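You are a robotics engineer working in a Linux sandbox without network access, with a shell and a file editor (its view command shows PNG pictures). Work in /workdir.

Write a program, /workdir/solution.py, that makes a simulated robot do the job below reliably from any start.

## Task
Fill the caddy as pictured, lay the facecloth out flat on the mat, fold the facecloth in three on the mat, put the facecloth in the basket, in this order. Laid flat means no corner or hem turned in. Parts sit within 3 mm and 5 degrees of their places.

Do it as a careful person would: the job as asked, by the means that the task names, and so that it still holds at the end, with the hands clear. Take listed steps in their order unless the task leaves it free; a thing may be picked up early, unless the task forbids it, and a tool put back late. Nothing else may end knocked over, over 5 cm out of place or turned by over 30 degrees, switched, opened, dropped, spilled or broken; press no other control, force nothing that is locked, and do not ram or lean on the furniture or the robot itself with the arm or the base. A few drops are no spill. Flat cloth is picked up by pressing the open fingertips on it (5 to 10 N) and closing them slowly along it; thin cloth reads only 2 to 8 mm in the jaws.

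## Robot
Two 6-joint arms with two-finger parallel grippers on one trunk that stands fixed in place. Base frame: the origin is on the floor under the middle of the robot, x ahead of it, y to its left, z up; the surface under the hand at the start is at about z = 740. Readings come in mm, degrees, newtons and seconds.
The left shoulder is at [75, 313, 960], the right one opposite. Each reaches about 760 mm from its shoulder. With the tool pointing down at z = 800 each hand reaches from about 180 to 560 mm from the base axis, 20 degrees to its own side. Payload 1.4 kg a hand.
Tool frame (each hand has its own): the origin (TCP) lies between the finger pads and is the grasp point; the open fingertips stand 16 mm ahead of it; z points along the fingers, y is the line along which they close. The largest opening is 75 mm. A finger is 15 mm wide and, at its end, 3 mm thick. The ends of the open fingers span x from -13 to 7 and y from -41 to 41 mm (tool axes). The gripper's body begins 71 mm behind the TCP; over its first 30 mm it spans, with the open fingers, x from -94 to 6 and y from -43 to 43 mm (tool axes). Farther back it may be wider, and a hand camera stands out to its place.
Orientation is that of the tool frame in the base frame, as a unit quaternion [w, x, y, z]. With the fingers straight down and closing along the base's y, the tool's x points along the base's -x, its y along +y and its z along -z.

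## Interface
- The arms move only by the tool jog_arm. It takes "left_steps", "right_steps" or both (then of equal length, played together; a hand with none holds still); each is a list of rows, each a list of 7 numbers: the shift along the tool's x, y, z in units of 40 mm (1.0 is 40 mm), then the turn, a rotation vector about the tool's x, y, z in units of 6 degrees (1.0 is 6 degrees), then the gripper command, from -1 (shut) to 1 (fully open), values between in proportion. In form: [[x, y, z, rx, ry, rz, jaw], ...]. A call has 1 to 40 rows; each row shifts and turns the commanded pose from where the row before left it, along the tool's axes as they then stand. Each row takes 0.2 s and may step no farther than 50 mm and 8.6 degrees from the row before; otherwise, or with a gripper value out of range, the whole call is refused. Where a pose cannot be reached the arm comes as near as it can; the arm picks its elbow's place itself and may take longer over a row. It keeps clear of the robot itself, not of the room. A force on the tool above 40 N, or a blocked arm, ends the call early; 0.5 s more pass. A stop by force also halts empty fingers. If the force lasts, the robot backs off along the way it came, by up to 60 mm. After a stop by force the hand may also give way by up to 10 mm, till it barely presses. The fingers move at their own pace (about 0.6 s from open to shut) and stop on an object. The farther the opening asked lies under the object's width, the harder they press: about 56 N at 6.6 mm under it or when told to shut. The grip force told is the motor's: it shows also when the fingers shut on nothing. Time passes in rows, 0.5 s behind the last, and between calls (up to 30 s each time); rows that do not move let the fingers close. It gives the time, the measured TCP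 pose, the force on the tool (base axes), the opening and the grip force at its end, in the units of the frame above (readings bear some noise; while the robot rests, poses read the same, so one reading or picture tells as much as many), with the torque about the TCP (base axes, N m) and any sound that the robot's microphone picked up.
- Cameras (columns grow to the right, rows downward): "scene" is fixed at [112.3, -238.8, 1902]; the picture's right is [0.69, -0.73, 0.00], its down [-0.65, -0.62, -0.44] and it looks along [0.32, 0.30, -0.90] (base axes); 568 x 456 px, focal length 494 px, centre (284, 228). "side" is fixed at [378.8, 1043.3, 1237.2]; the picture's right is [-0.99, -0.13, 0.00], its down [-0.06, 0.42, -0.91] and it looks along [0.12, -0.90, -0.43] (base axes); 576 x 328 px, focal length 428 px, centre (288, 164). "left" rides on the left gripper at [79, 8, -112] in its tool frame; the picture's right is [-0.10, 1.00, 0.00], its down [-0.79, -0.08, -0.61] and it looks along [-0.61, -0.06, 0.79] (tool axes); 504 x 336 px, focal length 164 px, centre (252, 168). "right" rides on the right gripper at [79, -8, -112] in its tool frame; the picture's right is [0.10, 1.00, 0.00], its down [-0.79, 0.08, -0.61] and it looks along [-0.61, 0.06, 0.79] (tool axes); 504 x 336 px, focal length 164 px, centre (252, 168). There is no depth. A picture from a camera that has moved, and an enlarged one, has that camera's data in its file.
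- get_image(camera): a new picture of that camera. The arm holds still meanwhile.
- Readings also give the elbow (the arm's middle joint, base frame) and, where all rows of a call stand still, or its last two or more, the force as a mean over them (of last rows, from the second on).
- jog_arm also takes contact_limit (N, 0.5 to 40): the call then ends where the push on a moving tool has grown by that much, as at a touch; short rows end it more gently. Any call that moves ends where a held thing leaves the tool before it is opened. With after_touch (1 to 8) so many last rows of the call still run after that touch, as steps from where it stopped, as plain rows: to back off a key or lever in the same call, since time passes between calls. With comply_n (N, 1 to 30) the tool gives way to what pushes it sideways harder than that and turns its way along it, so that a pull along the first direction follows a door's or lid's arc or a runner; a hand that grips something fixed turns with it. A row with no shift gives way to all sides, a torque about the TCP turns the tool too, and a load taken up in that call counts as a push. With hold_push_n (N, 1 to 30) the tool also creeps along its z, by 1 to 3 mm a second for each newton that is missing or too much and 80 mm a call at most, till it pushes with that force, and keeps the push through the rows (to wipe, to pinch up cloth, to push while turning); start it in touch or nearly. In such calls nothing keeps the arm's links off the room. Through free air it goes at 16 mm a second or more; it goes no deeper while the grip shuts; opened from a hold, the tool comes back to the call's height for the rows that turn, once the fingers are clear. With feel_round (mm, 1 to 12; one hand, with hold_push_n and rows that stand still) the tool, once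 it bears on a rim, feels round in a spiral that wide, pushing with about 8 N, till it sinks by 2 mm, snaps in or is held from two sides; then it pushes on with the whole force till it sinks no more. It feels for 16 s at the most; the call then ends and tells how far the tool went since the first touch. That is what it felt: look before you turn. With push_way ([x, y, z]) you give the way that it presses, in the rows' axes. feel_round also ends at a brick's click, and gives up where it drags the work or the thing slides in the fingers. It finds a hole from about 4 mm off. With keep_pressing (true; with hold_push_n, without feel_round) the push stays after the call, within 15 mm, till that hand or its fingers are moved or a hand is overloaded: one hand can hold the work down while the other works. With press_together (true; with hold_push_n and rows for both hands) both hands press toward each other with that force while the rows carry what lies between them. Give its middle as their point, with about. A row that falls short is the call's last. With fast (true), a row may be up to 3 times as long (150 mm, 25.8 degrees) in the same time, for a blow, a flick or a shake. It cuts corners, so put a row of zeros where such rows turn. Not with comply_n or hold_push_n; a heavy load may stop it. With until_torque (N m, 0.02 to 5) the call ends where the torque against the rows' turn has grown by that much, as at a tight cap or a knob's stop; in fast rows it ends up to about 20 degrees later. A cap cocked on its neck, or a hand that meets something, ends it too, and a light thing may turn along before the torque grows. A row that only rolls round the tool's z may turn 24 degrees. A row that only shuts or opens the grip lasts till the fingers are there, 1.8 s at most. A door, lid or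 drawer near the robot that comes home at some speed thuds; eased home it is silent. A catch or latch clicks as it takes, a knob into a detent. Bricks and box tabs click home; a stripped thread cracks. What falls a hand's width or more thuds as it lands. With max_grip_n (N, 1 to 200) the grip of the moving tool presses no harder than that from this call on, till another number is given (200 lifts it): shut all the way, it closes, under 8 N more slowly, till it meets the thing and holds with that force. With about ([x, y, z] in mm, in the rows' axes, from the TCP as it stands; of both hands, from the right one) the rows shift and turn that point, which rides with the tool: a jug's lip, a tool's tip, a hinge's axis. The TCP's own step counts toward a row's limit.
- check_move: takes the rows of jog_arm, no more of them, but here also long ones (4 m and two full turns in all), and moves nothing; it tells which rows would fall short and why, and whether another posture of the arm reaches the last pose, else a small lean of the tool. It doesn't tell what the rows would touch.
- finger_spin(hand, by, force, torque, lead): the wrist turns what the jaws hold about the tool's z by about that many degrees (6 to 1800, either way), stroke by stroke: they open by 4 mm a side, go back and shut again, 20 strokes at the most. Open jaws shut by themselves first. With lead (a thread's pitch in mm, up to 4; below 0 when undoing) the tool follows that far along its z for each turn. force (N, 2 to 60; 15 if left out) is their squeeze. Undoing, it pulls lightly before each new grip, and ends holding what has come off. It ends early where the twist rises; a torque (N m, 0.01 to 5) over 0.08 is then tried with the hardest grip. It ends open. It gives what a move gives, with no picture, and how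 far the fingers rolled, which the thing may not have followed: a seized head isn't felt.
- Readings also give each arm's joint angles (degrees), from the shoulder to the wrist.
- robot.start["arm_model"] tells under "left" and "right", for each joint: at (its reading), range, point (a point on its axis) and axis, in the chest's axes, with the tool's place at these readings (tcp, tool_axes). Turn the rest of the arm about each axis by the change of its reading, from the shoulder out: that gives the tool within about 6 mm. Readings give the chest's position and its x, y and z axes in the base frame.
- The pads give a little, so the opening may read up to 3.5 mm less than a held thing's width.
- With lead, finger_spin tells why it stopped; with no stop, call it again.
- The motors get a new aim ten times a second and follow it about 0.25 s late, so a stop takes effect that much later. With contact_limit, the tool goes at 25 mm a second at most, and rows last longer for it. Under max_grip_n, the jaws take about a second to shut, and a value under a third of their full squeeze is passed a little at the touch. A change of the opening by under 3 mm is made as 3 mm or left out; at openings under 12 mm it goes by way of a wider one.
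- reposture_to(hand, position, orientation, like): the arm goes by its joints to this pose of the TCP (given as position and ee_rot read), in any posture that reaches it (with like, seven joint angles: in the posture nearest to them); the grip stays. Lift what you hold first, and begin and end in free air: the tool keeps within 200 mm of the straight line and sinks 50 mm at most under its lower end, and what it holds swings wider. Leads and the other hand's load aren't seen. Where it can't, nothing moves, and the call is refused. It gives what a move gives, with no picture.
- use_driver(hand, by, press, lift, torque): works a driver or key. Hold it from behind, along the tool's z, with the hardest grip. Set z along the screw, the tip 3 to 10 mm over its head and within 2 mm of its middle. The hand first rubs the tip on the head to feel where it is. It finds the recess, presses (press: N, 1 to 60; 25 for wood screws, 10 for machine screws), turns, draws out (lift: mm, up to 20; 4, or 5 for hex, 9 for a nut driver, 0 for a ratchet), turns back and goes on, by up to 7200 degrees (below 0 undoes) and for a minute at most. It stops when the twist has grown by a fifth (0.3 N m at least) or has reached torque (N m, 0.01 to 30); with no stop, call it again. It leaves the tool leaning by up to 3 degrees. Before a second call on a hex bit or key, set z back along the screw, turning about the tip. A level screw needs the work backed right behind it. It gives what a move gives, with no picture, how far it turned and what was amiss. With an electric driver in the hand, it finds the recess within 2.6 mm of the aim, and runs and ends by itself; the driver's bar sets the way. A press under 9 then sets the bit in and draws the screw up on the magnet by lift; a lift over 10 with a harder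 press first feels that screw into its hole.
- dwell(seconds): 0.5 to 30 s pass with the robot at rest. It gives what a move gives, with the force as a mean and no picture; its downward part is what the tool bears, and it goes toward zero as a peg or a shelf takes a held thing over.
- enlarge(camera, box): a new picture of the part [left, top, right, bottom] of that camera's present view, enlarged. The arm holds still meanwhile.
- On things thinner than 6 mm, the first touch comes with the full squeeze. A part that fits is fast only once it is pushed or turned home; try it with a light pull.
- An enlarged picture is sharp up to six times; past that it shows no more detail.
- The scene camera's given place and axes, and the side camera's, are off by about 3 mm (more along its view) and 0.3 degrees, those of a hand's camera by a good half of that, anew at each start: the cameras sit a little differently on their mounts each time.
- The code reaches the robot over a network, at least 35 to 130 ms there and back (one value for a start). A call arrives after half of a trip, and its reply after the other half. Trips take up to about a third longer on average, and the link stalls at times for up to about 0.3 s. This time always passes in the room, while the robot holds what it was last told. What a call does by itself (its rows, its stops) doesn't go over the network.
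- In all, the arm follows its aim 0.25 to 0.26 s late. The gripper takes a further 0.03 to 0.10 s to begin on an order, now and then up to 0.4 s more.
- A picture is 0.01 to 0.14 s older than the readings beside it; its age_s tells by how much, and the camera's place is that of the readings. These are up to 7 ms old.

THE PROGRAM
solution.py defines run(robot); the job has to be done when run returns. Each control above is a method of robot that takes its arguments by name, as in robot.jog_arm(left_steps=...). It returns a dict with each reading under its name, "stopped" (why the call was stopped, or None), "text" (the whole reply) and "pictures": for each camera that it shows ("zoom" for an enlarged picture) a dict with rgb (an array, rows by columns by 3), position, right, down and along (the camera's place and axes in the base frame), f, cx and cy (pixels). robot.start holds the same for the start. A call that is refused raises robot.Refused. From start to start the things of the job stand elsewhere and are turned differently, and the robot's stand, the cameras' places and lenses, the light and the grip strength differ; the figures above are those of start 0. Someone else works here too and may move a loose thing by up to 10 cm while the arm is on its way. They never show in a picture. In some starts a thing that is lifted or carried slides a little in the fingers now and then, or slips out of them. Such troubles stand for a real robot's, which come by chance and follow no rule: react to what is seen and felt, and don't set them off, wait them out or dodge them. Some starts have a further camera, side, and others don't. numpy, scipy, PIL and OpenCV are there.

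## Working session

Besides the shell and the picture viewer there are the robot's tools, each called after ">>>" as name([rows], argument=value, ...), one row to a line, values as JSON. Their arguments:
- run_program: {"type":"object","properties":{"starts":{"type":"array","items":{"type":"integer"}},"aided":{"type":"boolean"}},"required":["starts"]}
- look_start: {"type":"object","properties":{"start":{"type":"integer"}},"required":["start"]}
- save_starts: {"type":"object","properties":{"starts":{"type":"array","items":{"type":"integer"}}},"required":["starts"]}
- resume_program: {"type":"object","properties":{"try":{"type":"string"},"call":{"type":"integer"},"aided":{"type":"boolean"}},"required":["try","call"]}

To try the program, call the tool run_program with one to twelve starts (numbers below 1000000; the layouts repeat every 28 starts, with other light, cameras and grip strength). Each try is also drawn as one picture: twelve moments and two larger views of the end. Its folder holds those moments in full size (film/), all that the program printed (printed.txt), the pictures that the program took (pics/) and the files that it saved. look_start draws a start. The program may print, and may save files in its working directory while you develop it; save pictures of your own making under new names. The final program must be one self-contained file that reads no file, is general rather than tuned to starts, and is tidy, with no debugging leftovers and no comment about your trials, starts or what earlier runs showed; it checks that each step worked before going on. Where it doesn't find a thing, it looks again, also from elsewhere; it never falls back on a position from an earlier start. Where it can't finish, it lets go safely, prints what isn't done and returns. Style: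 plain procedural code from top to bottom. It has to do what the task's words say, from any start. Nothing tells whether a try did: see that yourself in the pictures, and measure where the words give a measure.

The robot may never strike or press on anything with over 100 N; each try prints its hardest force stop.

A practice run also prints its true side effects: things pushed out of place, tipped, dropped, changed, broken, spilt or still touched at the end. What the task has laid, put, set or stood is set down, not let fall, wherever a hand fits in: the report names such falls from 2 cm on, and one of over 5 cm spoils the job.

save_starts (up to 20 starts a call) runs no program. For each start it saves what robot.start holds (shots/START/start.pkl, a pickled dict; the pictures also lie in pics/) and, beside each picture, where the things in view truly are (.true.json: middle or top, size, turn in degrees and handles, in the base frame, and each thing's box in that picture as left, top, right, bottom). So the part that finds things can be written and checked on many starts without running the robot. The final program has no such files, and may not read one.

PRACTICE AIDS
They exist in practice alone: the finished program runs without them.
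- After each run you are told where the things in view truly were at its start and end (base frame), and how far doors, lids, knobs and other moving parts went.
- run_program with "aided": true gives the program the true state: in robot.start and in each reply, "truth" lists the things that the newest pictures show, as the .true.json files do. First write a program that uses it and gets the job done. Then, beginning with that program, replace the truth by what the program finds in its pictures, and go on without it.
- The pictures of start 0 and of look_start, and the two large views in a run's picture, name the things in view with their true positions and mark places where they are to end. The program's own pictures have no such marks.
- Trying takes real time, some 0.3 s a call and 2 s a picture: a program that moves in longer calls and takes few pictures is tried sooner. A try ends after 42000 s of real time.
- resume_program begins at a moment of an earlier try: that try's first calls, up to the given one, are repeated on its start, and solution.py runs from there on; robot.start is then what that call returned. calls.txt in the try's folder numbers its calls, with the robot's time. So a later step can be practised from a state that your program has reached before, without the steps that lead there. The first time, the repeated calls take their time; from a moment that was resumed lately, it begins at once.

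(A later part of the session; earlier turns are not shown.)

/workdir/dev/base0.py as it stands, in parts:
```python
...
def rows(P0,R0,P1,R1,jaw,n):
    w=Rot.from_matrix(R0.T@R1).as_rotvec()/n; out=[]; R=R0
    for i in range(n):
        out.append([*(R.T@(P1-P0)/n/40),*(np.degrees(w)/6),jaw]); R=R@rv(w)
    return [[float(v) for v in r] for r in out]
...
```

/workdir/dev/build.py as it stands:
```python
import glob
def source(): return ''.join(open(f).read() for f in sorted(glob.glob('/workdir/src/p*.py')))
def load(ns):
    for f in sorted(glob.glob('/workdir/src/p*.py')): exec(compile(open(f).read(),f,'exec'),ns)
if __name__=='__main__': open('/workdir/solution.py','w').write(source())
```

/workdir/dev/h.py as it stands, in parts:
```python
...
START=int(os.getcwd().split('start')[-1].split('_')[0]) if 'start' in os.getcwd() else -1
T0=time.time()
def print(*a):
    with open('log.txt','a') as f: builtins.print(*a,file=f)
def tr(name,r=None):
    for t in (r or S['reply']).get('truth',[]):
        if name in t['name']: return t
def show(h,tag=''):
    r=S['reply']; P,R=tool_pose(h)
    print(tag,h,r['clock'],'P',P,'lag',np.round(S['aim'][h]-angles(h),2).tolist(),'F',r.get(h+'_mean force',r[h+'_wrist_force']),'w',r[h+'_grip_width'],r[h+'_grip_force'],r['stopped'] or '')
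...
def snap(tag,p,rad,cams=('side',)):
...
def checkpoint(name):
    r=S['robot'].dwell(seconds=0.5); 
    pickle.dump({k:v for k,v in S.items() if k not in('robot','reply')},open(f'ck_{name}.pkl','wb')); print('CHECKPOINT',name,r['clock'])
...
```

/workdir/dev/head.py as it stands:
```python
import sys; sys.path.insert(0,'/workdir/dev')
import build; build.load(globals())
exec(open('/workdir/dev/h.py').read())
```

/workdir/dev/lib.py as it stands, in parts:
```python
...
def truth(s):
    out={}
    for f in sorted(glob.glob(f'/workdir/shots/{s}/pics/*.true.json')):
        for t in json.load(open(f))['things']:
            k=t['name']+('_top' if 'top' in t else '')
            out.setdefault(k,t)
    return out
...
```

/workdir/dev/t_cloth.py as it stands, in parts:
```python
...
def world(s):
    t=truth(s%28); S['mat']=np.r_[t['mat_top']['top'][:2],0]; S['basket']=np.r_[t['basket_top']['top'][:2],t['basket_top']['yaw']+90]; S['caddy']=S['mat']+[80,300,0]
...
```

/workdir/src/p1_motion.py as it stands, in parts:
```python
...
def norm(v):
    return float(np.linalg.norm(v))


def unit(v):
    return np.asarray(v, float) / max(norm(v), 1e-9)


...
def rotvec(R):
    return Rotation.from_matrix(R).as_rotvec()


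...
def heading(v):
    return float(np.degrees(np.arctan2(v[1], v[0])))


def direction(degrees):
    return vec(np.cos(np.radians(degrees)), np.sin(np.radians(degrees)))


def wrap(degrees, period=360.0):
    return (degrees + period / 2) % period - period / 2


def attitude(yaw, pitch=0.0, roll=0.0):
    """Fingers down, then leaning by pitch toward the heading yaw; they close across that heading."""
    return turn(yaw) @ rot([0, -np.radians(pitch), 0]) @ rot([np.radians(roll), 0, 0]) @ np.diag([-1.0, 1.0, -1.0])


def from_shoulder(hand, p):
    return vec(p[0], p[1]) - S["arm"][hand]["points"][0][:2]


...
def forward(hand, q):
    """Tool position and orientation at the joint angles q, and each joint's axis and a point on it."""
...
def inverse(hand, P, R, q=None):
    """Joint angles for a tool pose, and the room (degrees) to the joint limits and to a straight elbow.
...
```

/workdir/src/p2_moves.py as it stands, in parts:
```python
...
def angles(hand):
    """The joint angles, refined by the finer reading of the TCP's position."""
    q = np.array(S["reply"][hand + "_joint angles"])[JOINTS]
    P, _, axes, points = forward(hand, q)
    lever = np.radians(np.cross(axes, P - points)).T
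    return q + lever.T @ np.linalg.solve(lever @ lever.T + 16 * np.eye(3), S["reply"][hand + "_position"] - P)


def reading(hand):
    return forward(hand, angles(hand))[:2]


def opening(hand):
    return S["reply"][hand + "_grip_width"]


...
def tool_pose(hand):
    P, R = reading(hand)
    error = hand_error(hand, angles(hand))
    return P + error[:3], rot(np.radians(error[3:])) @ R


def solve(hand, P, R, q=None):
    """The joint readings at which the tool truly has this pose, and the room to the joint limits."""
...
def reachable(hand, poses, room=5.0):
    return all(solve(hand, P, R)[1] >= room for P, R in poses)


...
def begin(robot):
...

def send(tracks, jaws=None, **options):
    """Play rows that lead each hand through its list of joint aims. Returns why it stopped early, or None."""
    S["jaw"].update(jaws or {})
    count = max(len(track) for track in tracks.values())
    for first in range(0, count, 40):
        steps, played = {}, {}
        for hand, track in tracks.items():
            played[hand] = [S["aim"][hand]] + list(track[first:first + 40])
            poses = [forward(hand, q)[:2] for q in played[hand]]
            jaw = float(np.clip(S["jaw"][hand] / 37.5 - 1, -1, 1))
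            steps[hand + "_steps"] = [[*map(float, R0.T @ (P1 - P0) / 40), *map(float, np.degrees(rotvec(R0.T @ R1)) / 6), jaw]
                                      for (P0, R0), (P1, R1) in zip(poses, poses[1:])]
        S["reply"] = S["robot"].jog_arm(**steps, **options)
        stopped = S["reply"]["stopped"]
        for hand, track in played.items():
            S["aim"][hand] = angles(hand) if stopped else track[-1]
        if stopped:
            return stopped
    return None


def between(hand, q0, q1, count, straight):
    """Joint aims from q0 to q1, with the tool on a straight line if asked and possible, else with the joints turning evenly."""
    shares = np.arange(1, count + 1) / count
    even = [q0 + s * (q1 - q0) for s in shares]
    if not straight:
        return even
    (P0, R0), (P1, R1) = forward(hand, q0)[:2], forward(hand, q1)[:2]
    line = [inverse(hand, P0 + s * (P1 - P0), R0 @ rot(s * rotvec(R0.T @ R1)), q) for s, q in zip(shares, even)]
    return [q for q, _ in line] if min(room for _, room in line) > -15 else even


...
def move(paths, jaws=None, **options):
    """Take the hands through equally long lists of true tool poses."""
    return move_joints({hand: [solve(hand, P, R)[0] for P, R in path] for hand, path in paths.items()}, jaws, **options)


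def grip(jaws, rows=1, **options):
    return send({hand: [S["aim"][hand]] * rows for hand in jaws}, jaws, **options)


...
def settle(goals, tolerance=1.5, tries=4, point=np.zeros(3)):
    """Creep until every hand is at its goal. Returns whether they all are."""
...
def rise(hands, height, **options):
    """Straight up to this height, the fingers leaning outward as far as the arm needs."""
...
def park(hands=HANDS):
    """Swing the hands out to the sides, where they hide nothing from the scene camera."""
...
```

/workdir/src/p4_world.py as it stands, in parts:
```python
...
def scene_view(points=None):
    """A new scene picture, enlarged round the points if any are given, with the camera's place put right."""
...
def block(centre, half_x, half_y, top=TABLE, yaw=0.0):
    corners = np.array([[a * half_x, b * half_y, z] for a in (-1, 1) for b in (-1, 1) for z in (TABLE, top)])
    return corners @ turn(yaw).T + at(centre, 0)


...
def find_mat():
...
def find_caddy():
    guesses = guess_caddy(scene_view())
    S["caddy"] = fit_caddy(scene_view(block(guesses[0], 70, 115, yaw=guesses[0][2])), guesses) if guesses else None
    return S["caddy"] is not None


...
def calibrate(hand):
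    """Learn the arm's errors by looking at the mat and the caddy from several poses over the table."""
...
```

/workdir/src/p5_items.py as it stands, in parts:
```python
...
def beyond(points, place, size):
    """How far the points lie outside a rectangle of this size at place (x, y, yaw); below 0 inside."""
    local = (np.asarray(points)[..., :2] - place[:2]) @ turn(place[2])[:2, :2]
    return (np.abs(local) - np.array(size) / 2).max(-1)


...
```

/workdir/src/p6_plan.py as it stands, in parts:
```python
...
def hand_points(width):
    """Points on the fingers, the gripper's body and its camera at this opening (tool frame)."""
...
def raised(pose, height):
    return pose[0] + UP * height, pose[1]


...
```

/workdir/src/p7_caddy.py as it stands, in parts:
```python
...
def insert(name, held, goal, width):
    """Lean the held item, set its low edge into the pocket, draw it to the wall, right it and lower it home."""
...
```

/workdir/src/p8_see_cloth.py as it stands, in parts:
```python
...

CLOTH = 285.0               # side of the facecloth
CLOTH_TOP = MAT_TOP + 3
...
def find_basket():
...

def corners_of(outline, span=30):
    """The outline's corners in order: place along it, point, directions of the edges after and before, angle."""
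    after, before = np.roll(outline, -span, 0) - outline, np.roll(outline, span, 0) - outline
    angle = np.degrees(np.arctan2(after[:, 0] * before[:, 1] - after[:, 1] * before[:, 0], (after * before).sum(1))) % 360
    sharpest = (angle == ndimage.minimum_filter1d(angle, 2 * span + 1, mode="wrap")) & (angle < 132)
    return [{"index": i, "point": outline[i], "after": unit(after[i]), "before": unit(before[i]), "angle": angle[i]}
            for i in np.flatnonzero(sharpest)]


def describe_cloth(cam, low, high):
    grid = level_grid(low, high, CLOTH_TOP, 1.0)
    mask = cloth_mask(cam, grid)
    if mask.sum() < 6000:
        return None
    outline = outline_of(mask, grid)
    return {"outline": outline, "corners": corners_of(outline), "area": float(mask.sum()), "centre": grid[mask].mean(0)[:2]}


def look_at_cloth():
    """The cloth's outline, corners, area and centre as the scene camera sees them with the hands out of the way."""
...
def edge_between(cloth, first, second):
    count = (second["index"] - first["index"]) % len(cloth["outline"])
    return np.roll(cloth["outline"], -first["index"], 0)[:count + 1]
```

View /workdir/v/a.png

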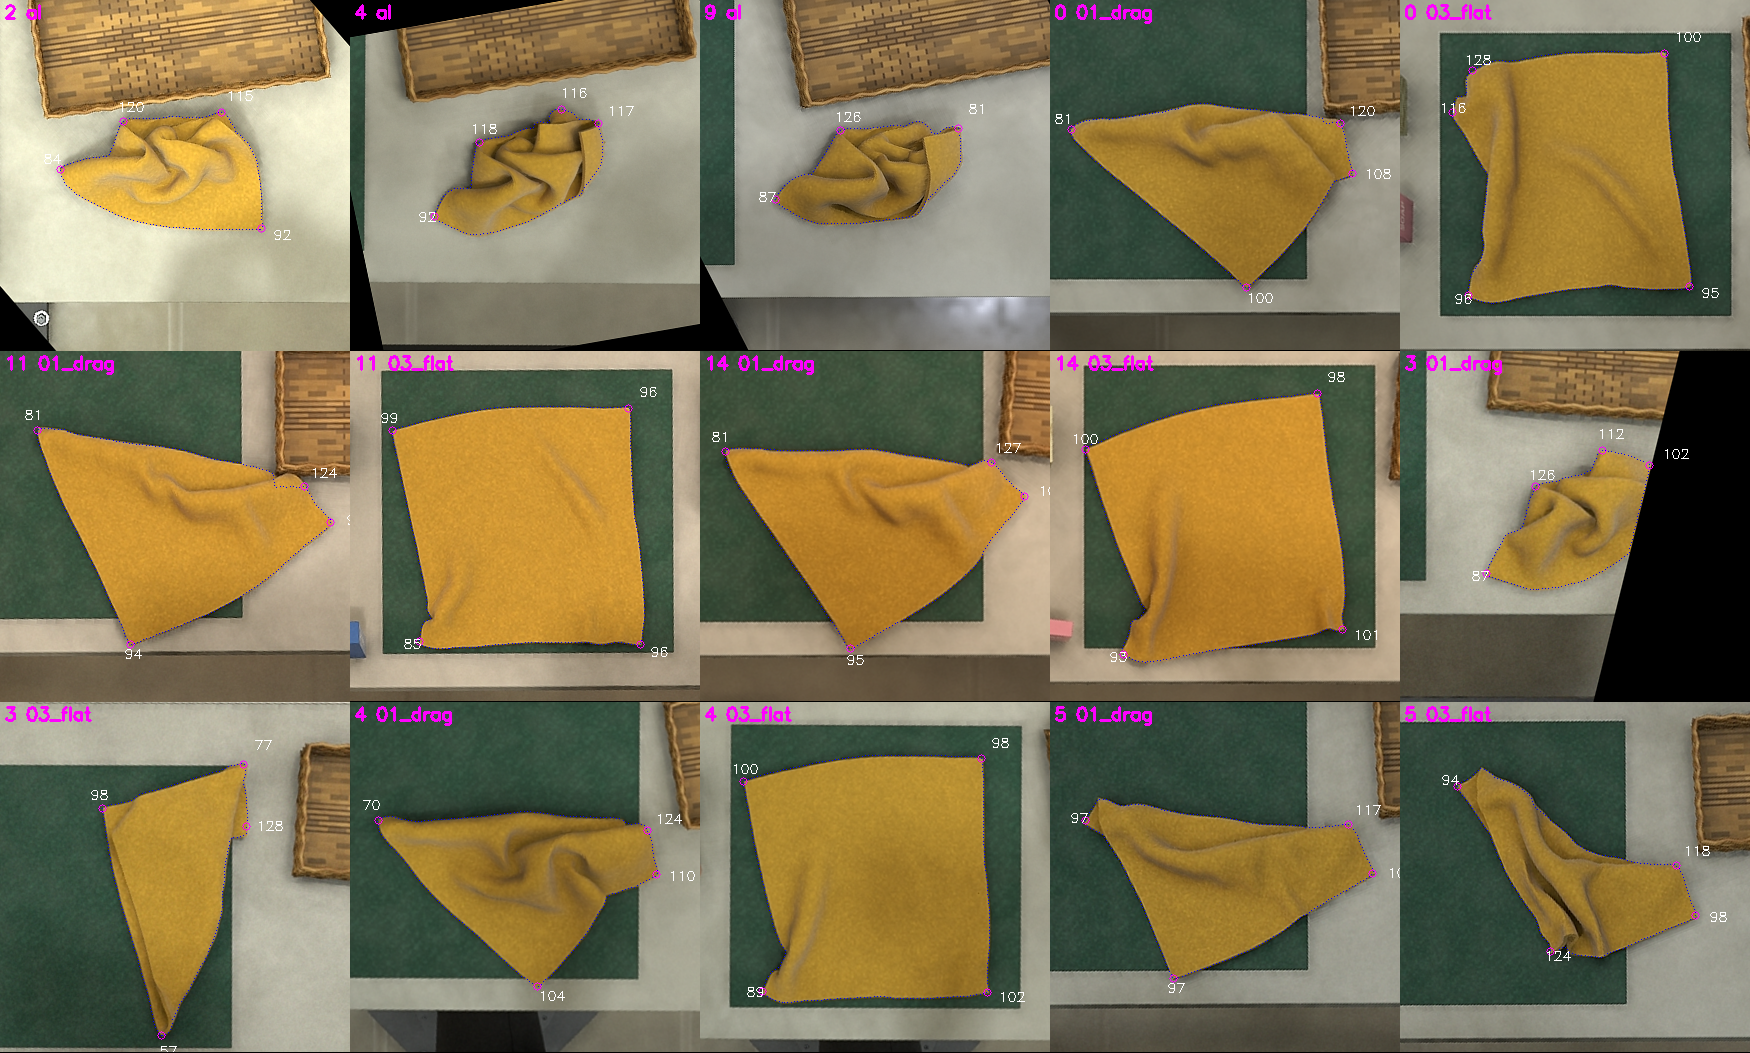

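```bash
cd /workdir; python3 - <<'E'
p='/workdir/src/p8_see_cloth.py'; s=open(p).read()
s=s.replace('CLOTH = 285.0 ','CLOTH = 290.0 ')
a=s.index('def corners_of'); b=s.index('def describe_cloth')
s=s[:a]+'''def cross(a, b):
    return a[..., 0] * b[..., 1] - a[..., 1] * b[..., 0]


def leftward(v):
    return vec(-v[1], v[0])


def corners_of(outline, span=30):
    """The outline's corners in order. Blunt is how far a corner falls short of where its two edges meet."""
    after, before = np.roll(outline, -span, 0) - outline, np.roll(outline, span, 0) - outline
    angle = np.degrees(np.arctan2(cross(after, before), (after * before).sum(1))) % 360
    corners = []
    for i in np.flatnonzero((angle == ndimage.minimum_filter1d(angle, 2 * span + 1, mode="wrap")) & (angle < 132)):
        around = np.roll(outline, -i, 0)
        a, b = unit(around[45] - around[14]), unit(around[-45] - around[-14])
        apex = around[14] + a * cross(around[-14] - around[14], b) / max(cross(a, b), 0.2)
        corners.append({"index": i, "point": outline[i], "after": a, "before": b, "blunt": norm(apex - outline[i]),
                        "angle": float(np.degrees(np.arctan2(cross(a, b), a @ b)) % 360)})
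    return corners


'''+s[b:]
s+='''

def bulge(edge):
    """The farthest that an edge strays from the straight line between its ends."""
    return float(np.abs(cross(edge - edge[0], unit(edge[-1] - edge[0]))).max())


def four_corners(cloth):
    """Near left, near right, far right and far left corner if the outline has just these four, else None."""
    corners = cloth["corners"]
    if len(corners) != 4:
        return None
    first = int(np.argmax([corner["point"] @ vec(-1, 1) for corner in corners]))
    return corners[first:] + corners[:first]


def lies_flat(cloth):
    """Whether the cloth shows its whole area and four full edges and corners, and lies square on the mat."""
    corners = four_corners(cloth)
    if corners is None:
        return False
    edges = [edge_between(cloth, a, b) for a, b in zip(corners, corners[1:] + corners[:1])]
    print("flat?", round(cloth["area"] / CLOTH ** 2, 3), [(round(norm(e[-1] - e[0])), round(bulge(e))) for e in edges],
          [(round(c["angle"]), round(c["blunt"])) for c in corners], round(beyond(cloth["outline"], S["mat"], MAT_SIZE).max()),
          round(heading(edges[0][0] - edges[0][-1]) - 90))
    return (cloth["area"] > 0.945 * CLOTH ** 2
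            and all(norm(edge[-1] - edge[0]) > CLOTH - 22 and bulge(edge) < 16 for edge in edges)
            and all(abs(corner["angle"] - 90) < 18 and corner["blunt"] < 7 for corner in corners)
            and beyond(cloth["outline"], S["mat"], MAT_SIZE).max() < 5)
'''
open(p,'w').write(s)

p='/workdir/src/p2_moves.py'; s=open(p).read()
a=s.index('def send('); b=s.index('def between(')
s=s[:a]+'''def send(tracks, jaws=None, ease=False, **options):
    """Play rows that lead each hand through its list of joint aims. Returns why it stopped early, or None.

    The fingers get their new opening at once or, with ease, little by little.
    """
    before = dict(S["jaw"])
    S["jaw"].update(jaws or {})
    count = max(len(track) for track in tracks.values())
    for first in range(0, count, 40):
        steps, played = {}, {}
        for hand, track in tracks.items():
            played[hand] = [S["aim"][hand]] + list(track[first:first + 40])
            poses = [forward(hand, q)[:2] for q in played[hand]]
            widths = np.linspace(before[hand] if ease else S["jaw"][hand], S["jaw"][hand], count + 1)[first + 1:]
            steps[hand + "_steps"] = [[*map(float, R0.T @ (P1 - P0) / 40), *map(float, np.degrees(rotvec(R0.T @ R1)) / 6),
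                                       float(np.clip(width / 37.5 - 1, -1, 1))]
                                      for (P0, R0), (P1, R1), width in zip(poses, poses[1:], widths)]
        S["reply"] = S["robot"].jog_arm(**steps, **options)
        stopped = S["reply"]["stopped"]
        for hand, track in played.items():
            if not stopped and norm(forward(hand, track[-1])[0] - reading(hand)[0]) > 45:
                stopped = "fell short"
                print("FELL SHORT", [line for line in S["reply"]["text"].split("\\n") if ": [" not in line])
        if stopped:
            print("STOPPED", stopped[:150])
        for hand, track in played.items():
            S["aim"][hand] = angles(hand) if stopped else track[-1]
        if stopped:
            return stopped
    return None


'''+s[b:]
open(p,'w').write(s)
E
cat > src/p9_cloth.py <<'E'


# ---------------------------------------------------------------- handling cloth

PINCH = 40.0                            # opening of the fingers before a pinch
SIDE_INSET, HEM_INSET = 27.0, 17.0      # where a corner is pinched
GATHER = PINCH / 2 - 3                  # how far each finger travels in a pinch


def fingertip_pose(p, yaw, pitch):
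    """The tool pose whose lowest fingertip edges are at p."""
    R = attitude(yaw, pitch)
    return p - R @ vec(np.clip(pitch - 3, -13, 7), 0, 16), R


def reach_for(hand, p, yaw, least=0, most=42, lifts=(0,), room=3.0):
    """The steepest pose that puts the fingertips at p, heading as near to yaw as may be, or None."""
    swivel = wrap(yaw - heading(from_shoulder(hand, p)))
    for pitch in range(least, most + 1, 3):
        for keep in (1.0, 0.75) if pitch < 24 else (1.0, 0.75, 0.5, 0.25, 0.0):
            pose = fingertip_pose(p, yaw - (1 - keep) * swivel, pitch)
            if reachable(hand, [raised(pose, lift) for lift in lifts], room):
                return pose
    return None


def hands_apart(poses):
    """The least gap between the two hands and forearms at these poses."""
    bodies = []
    for hand, (P, R) in poses.items():
        joints = forward(hand, solve(hand, P, R)[0])[3]
        links = np.r_[np.linspace(joints[2], joints[3], 6), np.linspace(joints[3], P - 110 * R[:, 2], 4)]
        bodies.append((np.r_[hand_points(PINCH) * [1, SIDE[hand], 1] @ R.T + P, links], np.r_[np.zeros(len(hand_points(0))), np.full(10, 45)]))
    (a, ra), (b, rb) = bodies
    return float((np.linalg.norm(a[:, None] - b, axis=-1) - ra[:, None] - rb).min())


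def pinch_poses(wishes):
    """Poses for a pinch at (place, yaw) with each hand, clear of each other and of the caddy, or None."""
    poses = {hand: reach_for(hand, at(p, CLOTH_TOP - 1), yaw, lifts=(0, 50)) for hand, (p, yaw) in wishes.items()}
    if any(pose is None for pose in poses.values()) or len(poses) == 2 and hands_apart(poses) < 40:
        return None
    return poses


def resync(hands):
    """Give the arms an absolute aim, since a call that presses shifts it by an amount that is not told."""
    for hand in hands:
        P, R = forward(hand, S["aim"][hand])[:2]
        S["reply"] = S["robot"].reposture_to(hand=hand, position=P.tolist(), like=list(S["reply"][hand + "_joint angles"]),
                                             orientation=np.roll(Rotation.from_matrix(R).as_quat(), 1).tolist())


def shift_hands(shifts, rows, jaws=None, **options):
    """Shift the aims of the hands evenly over so many rows."""
    tracks = {}
    for hand, shift in shifts.items():
        P, R = forward(hand, S["aim"][hand])[:2]
        tracks[hand] = [inverse(hand, P + share * shift, R, S["aim"][hand])[0] for share in np.arange(1, rows + 1) / rows]
    return send(tracks, jaws, ease=True, **options)


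def toward_each_other(hands, distance):
    """For two hands, shifts along their closing lines by which they approach each other."""
    if len(hands) == 1:
        return {hand: np.zeros(3) for hand in hands}
    poses = {hand: tool_pose(hand) for hand in hands}
    across = poses["left"][0] - poses["right"][0]
    return {hand: -SIDE[hand] * distance * at(R[:, 1], 0) * np.sign(R[:, 1] @ across) for hand, (_, R) in poses.items()}


def holds_cloth(hands):
    return all(opening(hand) > 1.2 for hand in hands)


def pinch(poses, width=PINCH):
    """Press the open fingertips on the cloth, close them slowly and lift a little. Returns whether all hold cloth."""
    rise(poses, 860)
    over = {hand: reach_for(hand, at(P, 880), heading(-R[:, 0]), most=70, room=1) for hand, (P, R) in poses.items()}
    move({hand: [over[hand], raised(pose, 50)] for hand, pose in poses.items()}, {hand: width for hand in poses}, straight=False)
    move({hand: [raised(pose, 14)] for hand, pose in poses.items()}, speed=120)
    settle({hand: raised(pose, 8) for hand, pose in poses.items()}, 3, 1)
    for hand, (_, R) in poses.items():
        grip({hand: width}, 6, hold_push_n=6.5, push_way=(R.T @ -UP).tolist())
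        P, R = forward(hand, S["aim"][hand])[:2]
        S["aim"][hand] = inverse(hand, at(P, reading(hand)[0][2] - 8), R, S["aim"][hand])[0]
    shift_hands(toward_each_other(poses, 0.8 * GATHER), 8, {hand: 0 for hand in poses}, max_grip_n=40)
    grip({hand: 0 for hand in poses})
    for hand in poses: show(hand, "shut")
    shift_hands({hand: UP * 30 for hand in poses}, 2)
    resync(poses)
    print("pinched", [opening(hand) for hand in poses])
    return holds_cloth(poses)


def lead_cloth(way, speed=200, most=80):
    """Take the fingertips through a list of {hand: (point, yaw)}. Returns whether they got there with the cloth."""
    paths = {hand: [reach_for(hand, *wishes[hand], most=42 if wishes[hand][0][2] < 790 else most, room=1.5) for wishes in way]
             for hand in way[0]}
    if any(pose is None for path in paths.values() for pose in path):
        print("UNREACHABLE", way, paths)
        return False
    return move(paths, speed=speed) is None and holds_cloth(paths)


def release(hands, width=PINCH):
    """Open the fingers, so that they smooth out what they had gathered, and draw them up clear of the cloth."""
    shift_hands(toward_each_other(hands, -GATHER - 4), 6, {hand: width for hand in hands})
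    for hand in hands: show(hand, "opened")
    rise(hands, 850, speed=150)


def lower_and_release(hands):
    """Set down whatever the hands still hold, right where they are."""
    held = [hand for hand in hands if holds_cloth([hand])]
    for hand in held:
        P, R = tool_pose(hand)
        spot = vec(np.clip(P[0], S["mat"][0] - 110, min(S["mat"][0] + 60, 560)), P[1], CLOTH_TOP + 10)
        lead_cloth([{hand: (spot, heading(-R[:, 0]))}])
    for hand in hands:
        release([hand])


def yaw_of(pose):
    return heading(-pose[1][:, 0])


def hem_wishes(left, right):
    """Where and how the hands pinch the two corners of a hem, given in the order of the outline."""
    wishes = {}
    for hand, corner, along, side in (("left", left, left["after"], 1), ("right", right, right["before"], -1)):
        inward = side * leftward(along)
        slant = max(0.0, 1 / np.tan(np.radians(np.clip(corner["angle"], 55, 90))))
        wishes[hand] = corner["point"] + (SIDE_INSET + HEM_INSET * slant) * along + HEM_INSET * inward, heading(inward)
    return wishes


# ---------------------------------------------------------------- laying the cloth flat

def best_hem(cloth):
    """Two neighbouring corners, a whole hem apart, that the hands can take together: (wishes, poses) or None."""
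    corners, choices = cloth["corners"], []
    for left, right in zip(corners, corners[1:] + corners[:1]):
        edge = edge_between(cloth, left, right)
        facing = heading(leftward(edge[-1] - edge[0]))
        fault = abs(len(edge) - CLOTH + 4) / 25 + (len(edge) - norm(edge[-1] - edge[0])) / 40 + abs(facing) / 150 \
            + sum(abs(corner["angle"] - 90) / 40 + corner["blunt"] / 25 for corner in (left, right))
        print("hem", left["point"], len(edge), round(facing), round(fault, 2))
        if fault < 3.2 and abs(facing) < 75:
            choices.append((fault, hem_wishes(left, right)))
    for _, wishes in sorted(choices, key=lambda choice: choice[0]):
        for keep in (1.0, 0.7):
            poses = pinch_poses({hand: (p, keep * yaw) for hand, (p, yaw) in wishes.items()})
            if poses is not None:
                return wishes, poses
    return None


def spread(wishes, poses):
    """Lift the cloth by two corners till it hangs free, then lay it on the mat from the far side toward the robot."""
    x, y = S["mat"][:2]
    half = CLOTH / 2 - SIDE_INSET - GATHER + 2
    twist = {hand: float(np.clip(wrap(yaw_of(poses[hand]) - wishes[hand][1]), -30, 30)) for hand in HANDS}

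    def pair(ahead, z, twisted=0.0):
        return {hand: (vec(ahead, y + SIDE[hand] * half, z), twisted * twist[hand]) for hand in HANDS}

    far, near = min(x + 180, 732), x - 8 - CLOTH / 2 + HEM_INSET
    done = (pinch(poses)
            and lead_cloth([{hand: (at(wishes[hand][0], 810), yaw_of(poses[hand])) for hand in HANDS},
                            pair(x - 50, 900), pair(x + 40, 1030), pair(far, 1030)])
            and lead_cloth([pair(far - 25, 995), pair(far - 110, 915), pair(far - 200, 830, 0.5), pair(far - 270, 775, 1),
                            pair(near, 762, 1), pair(near, MAT_TOP, 1)], 170))
    if done:
        release(HANDS)
    else:
        lower_and_release(HANDS)


def drag(cloth, tries):
    """Take the cloth by a corner that sticks out and draw it across the mat, so that other corners come to light."""
    x, y = S["mat"][:2]
    way = 1 if cloth["centre"][1] < y + 10 else -1
    hand = "right" if way > 0 else "left"
    corners = sorted(cloth["corners"], key=lambda corner: corner["angle"] - way * corner["point"][1])
    for corner in corners:
        inward = unit(corner["after"] + corner["before"])
        p, yaw = corner["point"] + (26 + 6 * (tries % 3)) * inward, heading(-inward)
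        poses = pinch_poses({hand: (p, yaw if abs(wrap(yaw - heading(from_shoulder(hand, p)))) < 105 else yaw + 180)})
        if poses is not None:
            break
    else:
        return
    goal = vec(x - 15, y + way * 125)
    while reach_for(hand, at(goal, 790), 0, most=36) is None and way * (goal[1] - y) > -100:
        goal[1] -= way * 10
    yaw = yaw_of(poses[hand])
    if pinch(poses) and lead_cloth([{hand: (at(p, 790), yaw)}, {hand: (at(goal - 20 * unit(goal - p), 790), 60 * way)},
                                    {hand: (at(goal, CLOTH_TOP + 3), 60 * way)}], 150):
        release([hand])
    else:
        lower_and_release([hand])


def lay_flat():
    """Work the cloth until it is seen to lie flat on the mat. Returns it as seen, or None."""
    for tries in range(TRIES):
        cloth = look_at_cloth()
        if cloth is not None and lies_flat(cloth):
            return cloth
        if cloth is not None and tries < TRIES - 1:
            hem = best_hem(cloth)
            print("ACTION", "spread" if hem else "drag", S["reply"]["clock"])
            if hem:
                spread(*hem)
            else:
                drag(cloth, tries)
    return None


# ---------------------------------------------------------------- folding

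def fold_hem(wishes, across, flaps, pull=0.0):
    """Pinch a hem's corners and turn it over in the direction across; flaps gives each hand's width of flap.

    First the cloth may be pulled the other way, to bring its opposite hem within reach.
    """
    poses = pinch_poses(wishes)
    if poses is None:
        print("NO FOLD POSES", wishes)
        return False
    inward = unit(wishes["right"][0] - wishes["left"][0]) * GATHER

    def stage(share, height):
        way = {}
        for hand, (p, _) in wishes.items():
            arm = flaps[hand] - HEM_INSET
            way[hand] = at(p + SIDE[hand] * inward + (share * arm - pull) * across, CLOTH_TOP + height), yaw_of(poses[hand])
        return way

    if pinch(poses) and lead_cloth([stage(0.1, 25), stage(0.55, 60), stage(1.1, 66), stage(1.6, 46), stage(FOLD_END, 24)], 110):
        side("folding")
        lead_cloth([stage(FOLD_END, FOLD_LOW)], 110)
        release(HANDS)
        return True
    lower_and_release(HANDS)
    return False


def fold_near_third(cloth):
    near_left, near_right, far_right, far_left = four_corners(cloth)
    sides = {"left": far_left["point"] - near_left["point"], "right": far_right["point"] - near_right["point"]}
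    farthest = max(norm(from_shoulder("left", far_left["point"])), norm(from_shoulder("right", far_right["point"])))
    return fold_hem(hem_wishes(near_left, near_right), unit(sides["left"] + sides["right"]),
                    {hand: norm(side) / 3 for hand, side in sides.items()}, float(np.clip(farthest - 560, 0, 75)))


def fold_far_third(cloth):
    near_left, near_right, far_right, far_left = four_corners(cloth)
    sides = {"left": near_left["point"] - far_left["point"], "right": near_right["point"] - far_right["point"]}
    seen = hem_wishes(far_right, far_left)
    wishes = {hand: (seen[other][0], wrap(seen[other][1] + 180)) for hand, other in zip(HANDS, HANDS[::-1])}
    return fold_hem(wishes, unit(sides["left"] + sides["right"]), {hand: norm(side) / 2 for hand, side in sides.items()})
E
cat >> dev/h.py <<'E'
def debug_cloth(cam,cloth):
    keep('cloth',cam)
    t=tr('facecloth',S['robot'].dwell(seconds=0.5)) if 'truth' in S['start'] else None
    print('LOOK',S['n'],round(S['reply']['clock']),cloth and round(cloth['area']/CLOTH**2,3),t and (np.array(t['own_corners']).astype(int).tolist(),t['lies_open'],t['top_z']))
def side(tag,p=None,rad=220):
    cams=('side',) if 'side' in S['start']['pictures'] else ('scene',)
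    snap(tag,at(S['mat'],780) if p is None else p,rad,cams)
E
cat dev/head.py - > solution.py <<'E'
TRIES=5
FOLD_END,FOLD_LOW=(1.95,8) if START%2 else (1.75,4)
def run(robot):
    begin(robot); S['items']={}
    park(); find_mat(); find_caddy(); find_basket(); print(S['mat'],S['basket'])
    for h in HANDS: print('cal',calibrate(h)); park([h])
    cloth=lay_flat(); print('FLAT',cloth is not None)
    cloth=cloth or look_at_cloth()
    if four_corners(cloth) is None: return
    checkpoint('flat')
    print('fold1',fold_near_third(cloth)); cloth=look_at_cloth()
    if four_corners(cloth) is None: return
    print('fold2',fold_far_third(cloth)); cloth=look_at_cloth()
    checkpoint('folded')
    (cx,cy),(a,b),ang=cv2.minAreaRect(cloth['outline'].astype(np.float32)); c=vec(cx,cy); u=direction(ang if a>b else ang+90); u*=np.sign(u[1]); L=max(a,b)
    print('strip',c,L,min(a,b),heading(u))
    inset=(145,45,80)[START%3]; p=c-(L/2-inset)*u; h='right'; yaw=heading(u)-90
    poses=pinch_poses({h:(p,yaw)})
    if not pinch(poses,55): return
    hang=L-inset-15; B=S['basket']; v=direction(B[2]+90); end=B[:2]-(L/2-inset)*v
    lead_cloth([{h:(at(p+0.3*hang*u,760+0.5*hang),yaw)},{h:(at(p+0.4*hang*u,800+hang),yaw)}],150)
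    side('carry',at(p,880),260)
    top=B[:2]+(L/2-5)*v
    lead_cloth([{h:(at(top-30*v,800+hang),B[2])}],200)
    lead_cloth([{h:(at(top-20*v,750+hang),B[2])},{h:(at((top+end)/2,755+hang/2),B[2])},{h:(at(end,760),B[2])},{h:(at(end,752),B[2])}],150)
    release([h],55); park()
    keep('basket',scene_view(block(B,130,220)))
    print('end',S['reply']['clock'],time.time()-T0)
E
cat > dev/t_plan_cloth.py <<'E'
import sys,os; sys.path.insert(0,'/workdir/dev')
from t_cloth import *
import t_cloth, time
class R: pass
for f in sorted(sum((glob.glob(p) for p in sys.argv[1:]),[])):
    s=int(f.split('start')[1].split('/')[0].split('_')[0]); r=R(); r.start=load(s%28); begin(r); world(s); S['items']={}; c=pickle.load(open(f,'rb')); c=c.get('z_cloth',c.get('cam',c))
    cl=describe_cloth(c,S['mat'][:2]-[280,750],S['mat'][:2]+[225,400]); t=time.time()
    print(s,os.path.basename(f)); lies_flat(cl); h=best_hem(cl)
    print('  ->',h and ({k:(v[0],round(v[1]),round(yaw_of(h[1][k])),round(np.degrees(np.arccos(-h[1][k][1][2,2])))) for k,v in h[0].items()},round(hands_apart(h[1]))),round(time.time()-t,1))
E
python3 dev/t_plan_cloth.py 'runs/013*/s*drag.pkl' 'runs/013_start[04]/s*flat.pkl' 'runs/013_start11/s*flat.pkl' 'runs/007_start[2]/cal.pkl' | grep -v -E "hem .* [0-9]{2}\.[0-9]+$"
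```

```text
2 cal.pkl
flat? 0.299 [(252, 34), (147, 20), (118, 3), (96, 21)] [(57, 11), (88, 1), (123, 4), (112, 4)] 316 -16
hem [ 341.2 -529.7] 156 109 7.24
hem [ 480.5 -482.1] 121 -175 9.54
hem [ 412.4 -288.1] 269 -16 2.59
  -> None 0.4
0 s01_drag.pkl
flat? 0.513 [(284, 9), (187, 9), (61, 2), (323, 28)] [(53, 15), (95, 1), (125, 5), (121, 7)] 53 -42
hem [ 488.1 -153.3] 336 -179 6.11
hem [481.  169.6] 288 -42 2.16
hem [291.1 -41. ] 193 47 5.47
  -> ({'left': (array([465.4, 130.1]), -45, -45, 0), 'right': (array([321.7, -32.1]), -42, -42, 0)}, 101) 0.0
0 s03_flat.pkl
hem [335.9 -63.6] 285 96 1.22
hem [616.2 -33.6] 237 -175 4.53
hem [544.5 221.7] 237 -85 4.71
hem [325.2 202.5] 273 2 1.94/workdir/dev/t_plan_cloth.py:9: RuntimeWarning: invalid value encountered in arccos
  print('  ->',h and ({k:(v[0],round(v[1]),round(yaw_of(h[1][k])),round(np.degrees(np.arccos(-h[1][k][1][2,2])))) for k,v in h[0].items()},round(hands_apart(h[1]))),round(time.time()-t,1))
Traceback (most recent call last):
  File "/workdir/dev/t_plan_cloth.py", line 9, in <module>
    print('  ->',h and ({k:(v[0],round(v[1]),round(yaw_of(h[1][k])),round(np.degrees(np.arccos(-h[1][k][1][2,2])))) for k,v in h[0].items()},round(hands_apart(h[1]))),round(time.time()-t,1))
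                                                                    ~~~~~^^^^^^^^^^^^^^^^^^^^^^^^^^^^^^^^^^^^^^^^^
ValueError: cannot convert float NaN to integer
```

```bash
cd /workdir; sed -i 's/np.arccos(-h\[1\]\[k\]\[1\]\[2,2\])/np.arccos(min(1,-h[1][k][1][2,2]))/' dev/t_plan_cloth.py; python3 dev/t_plan_cloth.py 'runs/013*/s*drag.pkl' 'runs/013_start4/s*flat.pkl' 'runs/013_start11/s*flat.pkl'  | grep -v -E "hem .* ([0-9]{2}|[4-9])\.[0-9]+$" | tail -n +4; python3 - <<'E'
import sys; sys.path.insert(0,'/workdir/dev')
from lib import *
import build; build.load(globals())
np.set_printoptions(precision=1,suppress=True,linewidth=200)
for s in (1,2,4,6,8,9,11,14,26,27):
    d=pickle.load(open(f'runs/007_start{s}/cal.pkl','rb')); t=truth(s); S['mat']=np.r_[t['mat_top']['top'][:2],0]
    scene_view=lambda p: d['scene']
    find_basket(); print(s,S['basket'] is not None and S['basket']-np.r_[t['basket_top']['top'][:2],t['basket_top']['yaw']+90],end=' ')
E
```

```text
  -> ({'left': (array([465.4, 130.1]), -45, -45, 0), 'right': (array([321.7, -32.1]), -42, -42, 0)}, 101) 0.0
11 s01_drag.pkl
flat? 0.622 [(281, 20), (53, 2), (327, 13), (280, 8)] [(93, 1), (91, 3), (148, 6), (59, 9)] 103 31
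hem [580.6 133. ] 283 -67 1.89
hem [323.7  22. ] 287 31 0.65
  -> ({'left': (array([349.6,   3.2]), 22, 22, 0), 'right': (array([ 466.3, -186.5]), 38, 38, 0)}, 89) 0.0
11 s03_flat.pkl
flat? 0.912 [(265, 8), (284, 7), (285, 16), (255, 17)] [(75, 8), (95, 2), (90, 2), (93, 2)] -10 -1
hem [365.6 -72.3] 287 93 1.04
hem [648.9 -58.8] 289 -175 1.67
hem [621.7 224.5] 265 -83 2.49
hem [368.7 192.9] 272 -1 1.61
  -> ({'left': (array([384.8, 160.9]), -2, -2, 0), 'right': (array([382., -45.]), 1, 1, 0)}, 92) 0.0
14 s01_drag.pkl
flat? 0.618 [(278, 25), (57, 1), (318, 10), (280, 10)] [(93, 2), (98, 2), (131, 2), (63, 8)] 55 41
hem [505.5  88.1] 284 -58 1.71
hem [268.3 -60.8] 286 41 0.91
  -> ({'left': (array([296.6, -75.5]), 30, 30, 0), 'right': (array([ 441.1, -239.6]), 50, 50, 0)}, 79) 0.0
3 s01_drag.pkl
flat? 0.238 [(235, 75), (59, 4), (92, 14), (120, 10)] [(79, 3), (93, 3), (120, 3), (119, 2)] 263 34
hem [ 307.8 -282.3] 295 34 2.68
  -> None 0.5
4 s01_drag.pkl
flat? 0.484 [(196, 21), (54, 2), (323, 17), (276, 16)] [(96, 2), (101, 2), (113, 6), (41, 19)] 20 43
hem [439.7 150.3] 282 -46 2.84
  -> ({'left': (array([420. , 112.7]), -51, -51, 0), 'right': (array([270.3, -29.8]), -38, -38, 0)}, 77) 0.0
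4 s03_flat.pkl
flat? 0.921 [(270, 13), (281, 5), (286, 16), (253, 32)] [(57, 13), (98, 2), (94, 2), (95, 2)] -6 0
hem [ 268.5 -122.2] 284 91 1.22
hem [ 549.3 -115.2] 291 -174 1.84
hem [521.3 169.9] 271 -85 3.14
hem [269.  147.5] 277 0 2.17
  -> ({'left': (array([281.4, 107.7]), -7, -7, 0), 'right': (array([282.8, -93.7]), 5, 5, 0)}, 73) 0.0
5 s01_drag.pkl
flat? 0.497 [(270, 13), (65, 4), (316, 26), (217, 12)] [(93, 2), (95, 2), (109, 5), (66, 10)] 75 28
hem [392.5 -50.3] 274 28 1.14
  -> ({'left': (array([417.3, -70.3]), 19, 19, 9), 'right': (array([ 520. , -257.7]), 29, 29, 0)}, 91) 0.1
1 [2. 7. 0.] 2 [-8.  6.  0.] 4 [2. 6. 0.] 6 [-7.  0.  1.] 8 [ 6. -2.  0.] 9 [5. 8. 0.] 11 [-1.  9.  0.] 14 [-4. -1.  0.] 26 [-2. 14.  0.] 27 [ 5. 13.  1.] 
```

>>> run_program(starts=[0,3,4,5,14,19], aided=true)

```text
start 0: the program ran to its end; ended at 263 s after 155 calls; force stops 0; side effects: none; picture: runs/014_start0/film.png
truly, at the start (base frame, mm): orange shampoo bottle middle [450.0, 361.0, 778.0], turned -56.0 degrees; white lotion bottle middle [350.0, 526.0, 778.0], turned -179.0 degrees; pink soap pack middle [414.0, 277.0, 764.0], turned -91.0 degrees; blue dental kit middle [365.0, 333.0, 782.0], turned -75.0 degrees; facecloth middle [386.0, -306.0, 758.0], its own corners [[407.0, -306.0, 743.0], [367.0, -394.0, 743.0], [280.0, -412.0, 746.0], [397.0, -166.0, 743.0]], 37% lying open; mat top [470.0, 60.0, 744.0], turned -90.0 degrees; basket top [580.0, -305.0, 744.0], turned -87.0 degrees; basket middle [580.0, -305.0, 756.0], turned -87.0 degrees; onyx caddy middle [550.0, 360.0, 754.0], turned -90.0 degrees
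truly, at the end (base frame, mm): orange shampoo bottle middle [450.0, 361.0, 778.0], turned -56.0 degrees; white lotion bottle middle [350.0, 526.0, 778.0], turned -179.0 degrees; pink soap pack middle [414.0, 277.0, 764.0], turned -91.0 degrees; blue dental kit middle [365.0, 333.0, 782.0], turned -75.0 degrees; facecloth middle [567.0, -236.0, 772.0], its own corners [[578.0, -171.0, 800.0], [536.0, -262.0, 747.0], [523.0, -207.0, 748.0], [510.0, -169.0, 776.0]], 17% lying open; mat top [470.0, 60.0, 744.0], turned -90.0 degrees; basket top [580.0, -305.0, 744.0], turned -87.0 degrees; spectacle case middle [395.0, -685.0, 753.0], turned -4.0 degrees; perfume middle [475.0, -600.0, 753.0], turned 2.0 degrees; mailer left inner wall middle [422.0, -801.0, 741.0], turned to 0.0 degrees (shut 90.0, open 0.0); mailer left front ear middle [333.0, -879.0, 741.0], turned to -0.0 degrees (shut 90.0, open 0.0)
truly, parts that move: mailer left inner wall turns from 90 (shut) to 0 (open) degrees: 0 at the start, 0 to 0 on the way, 0 at the end; mailer left front ear turns from 90 (shut) to 0 (open) degrees: -0 at the start, -0 to -0 on the way, -0 at the end; mailer left wall top turns from 90 (shut) to 0 (open) degrees: 0 at the start, 0 to 0 on the way, 0 at the end

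start 3: the program ran to its end; ended at 267 s after 159 calls; force stops 0; side effects: none; picture: runs/014_start3/film.png
truly, at the start (base frame, mm): orange shampoo bottle middle [459.0, 168.0, 778.0], turned 37.0 degrees; white lotion bottle middle [309.0, 258.0, 778.0], turned -84.0 degrees; pink soap pack middle [524.0, 387.0, 764.0], turned -178.0 degrees; blue dental kit middle [416.0, 295.0, 782.0], turned -52.0 degrees; facecloth middle [385.0, -406.0, 762.0], its own corners [[390.0, -401.0, 743.0], [404.0, -504.0, 744.0], [407.0, -536.0, 743.0], [311.0, -289.0, 743.0]], 29% lying open; mat top [470.0, -40.0, 744.0], turned -90.0 degrees; basket top [571.0, -462.0, 744.0], turned -94.0 degrees; onyx caddy middle [550.0, 260.0, 754.0], turned -90.0 degrees
truly, at the end (base frame, mm): orange shampoo bottle middle [459.0, 168.0, 778.0], turned 37.0 degrees; white lotion bottle middle [309.0, 258.0, 778.0], turned -84.0 degrees; pink soap pack middle [524.0, 387.0, 764.0], turned -178.0 degrees; blue dental kit middle [416.0, 295.0, 782.0], turned -52.0 degrees; facecloth middle [600.0, -388.0, 770.0], its own corners [[629.0, -343.0, 784.0], [590.0, -476.0, 750.0], [586.0, -337.0, 747.0], [578.0, -250.0, 761.0]], 26% lying open; mat top [470.0, -40.0, 744.0], turned -90.0 degrees; basket top [571.0, -462.0, 744.0], turned -94.0 degrees; spectacle case middle [395.0, -785.0, 753.0], turned -4.0 degrees; perfume middle [475.0, -700.0, 753.0], turned 2.0 degrees

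start 4: the program ran to its end; ended at 256 s after 162 calls; force stops 0; side effects: none; picture: runs/014_start4/film.png
truly, at the start (base frame, mm): orange shampoo bottle middle [414.0, 233.0, 778.0], turned -97.0 degrees; white lotion bottle middle [334.0, 325.0, 778.0], turned 19.0 degrees; pink soap pack middle [267.0, 381.0, 764.0], turned -25.0 degrees; blue dental kit middle [404.0, 354.0, 782.0], turned -105.0 degrees; facecloth middle [358.0, -360.0, 766.0], its own corners [[361.0, -352.0, 742.0], [385.0, -454.0, 747.0], [410.0, -402.0, 797.0], [290.0, -248.0, 743.0]], 23% lying open; mat top [420.0, 10.0, 744.0], turned -90.0 degrees; basket top [538.0, -372.0, 744.0], turned -81.0 degrees; onyx caddy middle [500.0, 310.0, 754.0], turned -90.0 degrees
truly, at the end (base frame, mm): orange shampoo bottle middle [414.0, 233.0, 778.0], turned -97.0 degrees; white lotion bottle middle [334.0, 325.0, 778.0], turned 19.0 degrees; pink soap pack middle [267.0, 381.0, 764.0], turned -25.0 degrees; blue dental kit middle [404.0, 354.0, 782.0], turned -105.0 degrees; facecloth middle [518.0, -358.0, 761.0], its own corners [[558.0, -244.0, 767.0], [476.0, -490.0, 777.0], [489.0, -490.0, 754.0], [450.0, -258.0, 747.0]], 29% lying open; mat top [420.0, 10.0, 744.0], turned -90.0 degrees; basket top [538.0, -372.0, 744.0], turned -81.0 degrees; spectacle case middle [345.0, -735.0, 753.0], turned -4.0 degrees; perfume middle [425.0, -650.0, 753.0], turned 2.0 degrees; mailer left inner wall middle [372.0, -851.0, 741.0], turned to 0.0 degrees (shut 90.0, open 0.0); mailer left front ear middle [283.0, -929.0, 741.0], turned to -0.0 degrees (shut 90.0, open 0.0)
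truly, parts that move: mailer left inner wall turns from 90 (shut) to 0 (open) degrees: 0 at the start, 0 to 0 on the way, 0 at the end; mailer left front ear turns from 90 (shut) to 0 (open) degrees: -0 at the start, -0 to -0 on the way, -0 at the end

start 5: the program ran to its end; ended at 197 s after 118 calls; force stops 0; side effects: none; picture: runs/014_start5/film.png
truly, at the start (base frame, mm): orange shampoo bottle middle [470.0, 282.0, 778.0], turned -132.0 degrees; white lotion bottle middle [427.0, 224.0, 778.0], turned -93.0 degrees; pink soap pack middle [518.0, 357.0, 764.0], turned 146.0 degrees; blue dental kit middle [535.0, 215.0, 782.0], turned -71.0 degrees; facecloth middle [453.0, -413.0, 762.0], its own corners [[464.0, -417.0, 743.0], [445.0, -509.0, 751.0], [392.0, -446.0, 788.0], [420.0, -292.0, 743.0]], 25% lying open; mat top [570.0, -40.0, 744.0], turned -90.0 degrees; basket top [665.0, -469.0, 744.0], turned -87.0 degrees
truly, at the end (base frame, mm): orange shampoo bottle middle [470.0, 282.0, 778.0], turned -132.0 degrees; white lotion bottle middle [427.0, 224.0, 778.0], turned -93.0 degrees; pink soap pack middle [518.0, 357.0, 764.0], turned 146.0 degrees; blue dental kit middle [535.0, 215.0, 782.0], turned -71.0 degrees; facecloth middle [504.0, -52.0, 756.0], its own corners [[511.0, -149.0, 747.0], [415.0, -162.0, 758.0], [499.0, 83.0, 764.0], [636.0, 38.0, 747.0]], 46% lying open; mat top [570.0, -40.0, 744.0], turned -90.0 degrees; basket top [665.0, -469.0, 744.0], turned -87.0 degrees

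start 14: the program ran to its end; ended at 225 s after 140 calls; force stops 0; side effects: none; picture: runs/014_start14/film.png
truly, at the start (base frame, mm): orange shampoo bottle middle [356.0, 324.0, 778.0], turned -154.0 degrees; white lotion bottle middle [462.0, 382.0, 778.0], turned -120.0 degrees; pink soap pack middle [320.0, 178.0, 764.0], turned -6.0 degrees; blue dental kit middle [454.0, 224.0, 782.0], turned -89.0 degrees; facecloth middle [369.0, -428.0, 762.0], its own corners [[387.0, -430.0, 743.0], [365.0, -522.0, 744.0], [399.0, -446.0, 801.0], [360.0, -295.0, 743.0]], 27% lying open; mat top [470.0, -40.0, 744.0], turned -90.0 degrees; basket top [564.0, -407.0, 744.0], turned -95.0 degrees; onyx caddy middle [550.0, 260.0, 754.0], turned -90.0 degrees
truly, at the end (base frame, mm): orange shampoo bottle middle [356.0, 324.0, 778.0], turned -154.0 degrees; white lotion bottle middle [462.0, 382.0, 778.0], turned -120.0 degrees; pink soap pack middle [320.0, 178.0, 764.0], turned -6.0 degrees; blue dental kit middle [454.0, 224.0, 782.0], turned -89.0 degrees; facecloth middle [581.0, -365.0, 759.0], its own corners [[616.0, -287.0, 770.0], [579.0, -526.0, 756.0], [614.0, -320.0, 747.0], [582.0, -197.0, 763.0]], 37% lying open; mat top [470.0, -40.0, 744.0], turned -90.0 degrees; basket top [564.0, -407.0, 744.0], turned -95.0 degrees; spectacle case middle [395.0, -785.0, 753.0], turned -4.0 degrees; perfume middle [475.0, -700.0, 753.0], turned 2.0 degrees

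start 19: the program ran to its end; ended at 239 s after 137 calls; force stops 0; side effects: none; picture: runs/014_start19/film.png
truly, at the start (base frame, mm): orange shampoo bottle middle [460.0, 343.0, 778.0], turned 116.0 degrees; white lotion bottle middle [578.0, 354.0, 778.0], turned 91.0 degrees; pink soap pack middle [518.0, 272.0, 764.0], turned 29.0 degrees; blue dental kit middle [533.0, 331.0, 782.0], turned -113.0 degrees; facecloth middle [485.0, -378.0, 760.0], its own corners [[511.0, -372.0, 743.0], [512.0, -472.0, 753.0], [380.0, -478.0, 744.0], [485.0, -248.0, 743.0]], 34% lying open; mat top [570.0, 10.0, 744.0], turned -90.0 degrees; basket top [691.0, -415.0, 744.0], turned -85.0 degrees
truly, at the end (base frame, mm): orange shampoo bottle middle [460.0, 343.0, 778.0], turned 116.0 degrees; white lotion bottle middle [578.0, 354.0, 778.0], turned 91.0 degrees; pink soap pack middle [518.0, 272.0, 764.0], turned 29.0 degrees; blue dental kit middle [533.0, 331.0, 782.0], turned -113.0 degrees; facecloth middle [713.0, -419.0, 760.0], its own corners [[682.0, -489.0, 747.0], [661.0, -571.0, 748.0], [627.0, -311.0, 747.0], [776.0, -271.0, 743.0]], 44% lying open; mat top [570.0, 10.0, 744.0], turned -90.0 degrees; basket top [691.0, -415.0, 744.0], turned -85.0 degrees; spectacle case middle [495.0, -735.0, 753.0], turned -4.0 degrees
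truly, parts that move: mailer left inner wall turns from 90 (shut) to 0 (open) degrees: 0 at the start, 0 to 0 on the way, 0 at the end; mailer left wall top turns from 90 (shut) to 0 (open) degrees: 0 at the start, 0 to 0 on the way, 0 at the end; mailer left back ear turns from 90 (shut) to 0 (open) degrees: 0 at the start, 0 to 0 on the way, 0 at the end; mailer left lid wing turns from 90 (shut) to 0 (open) degrees: 0 at the start, 0 to 0 on the way, 0 at the end
```

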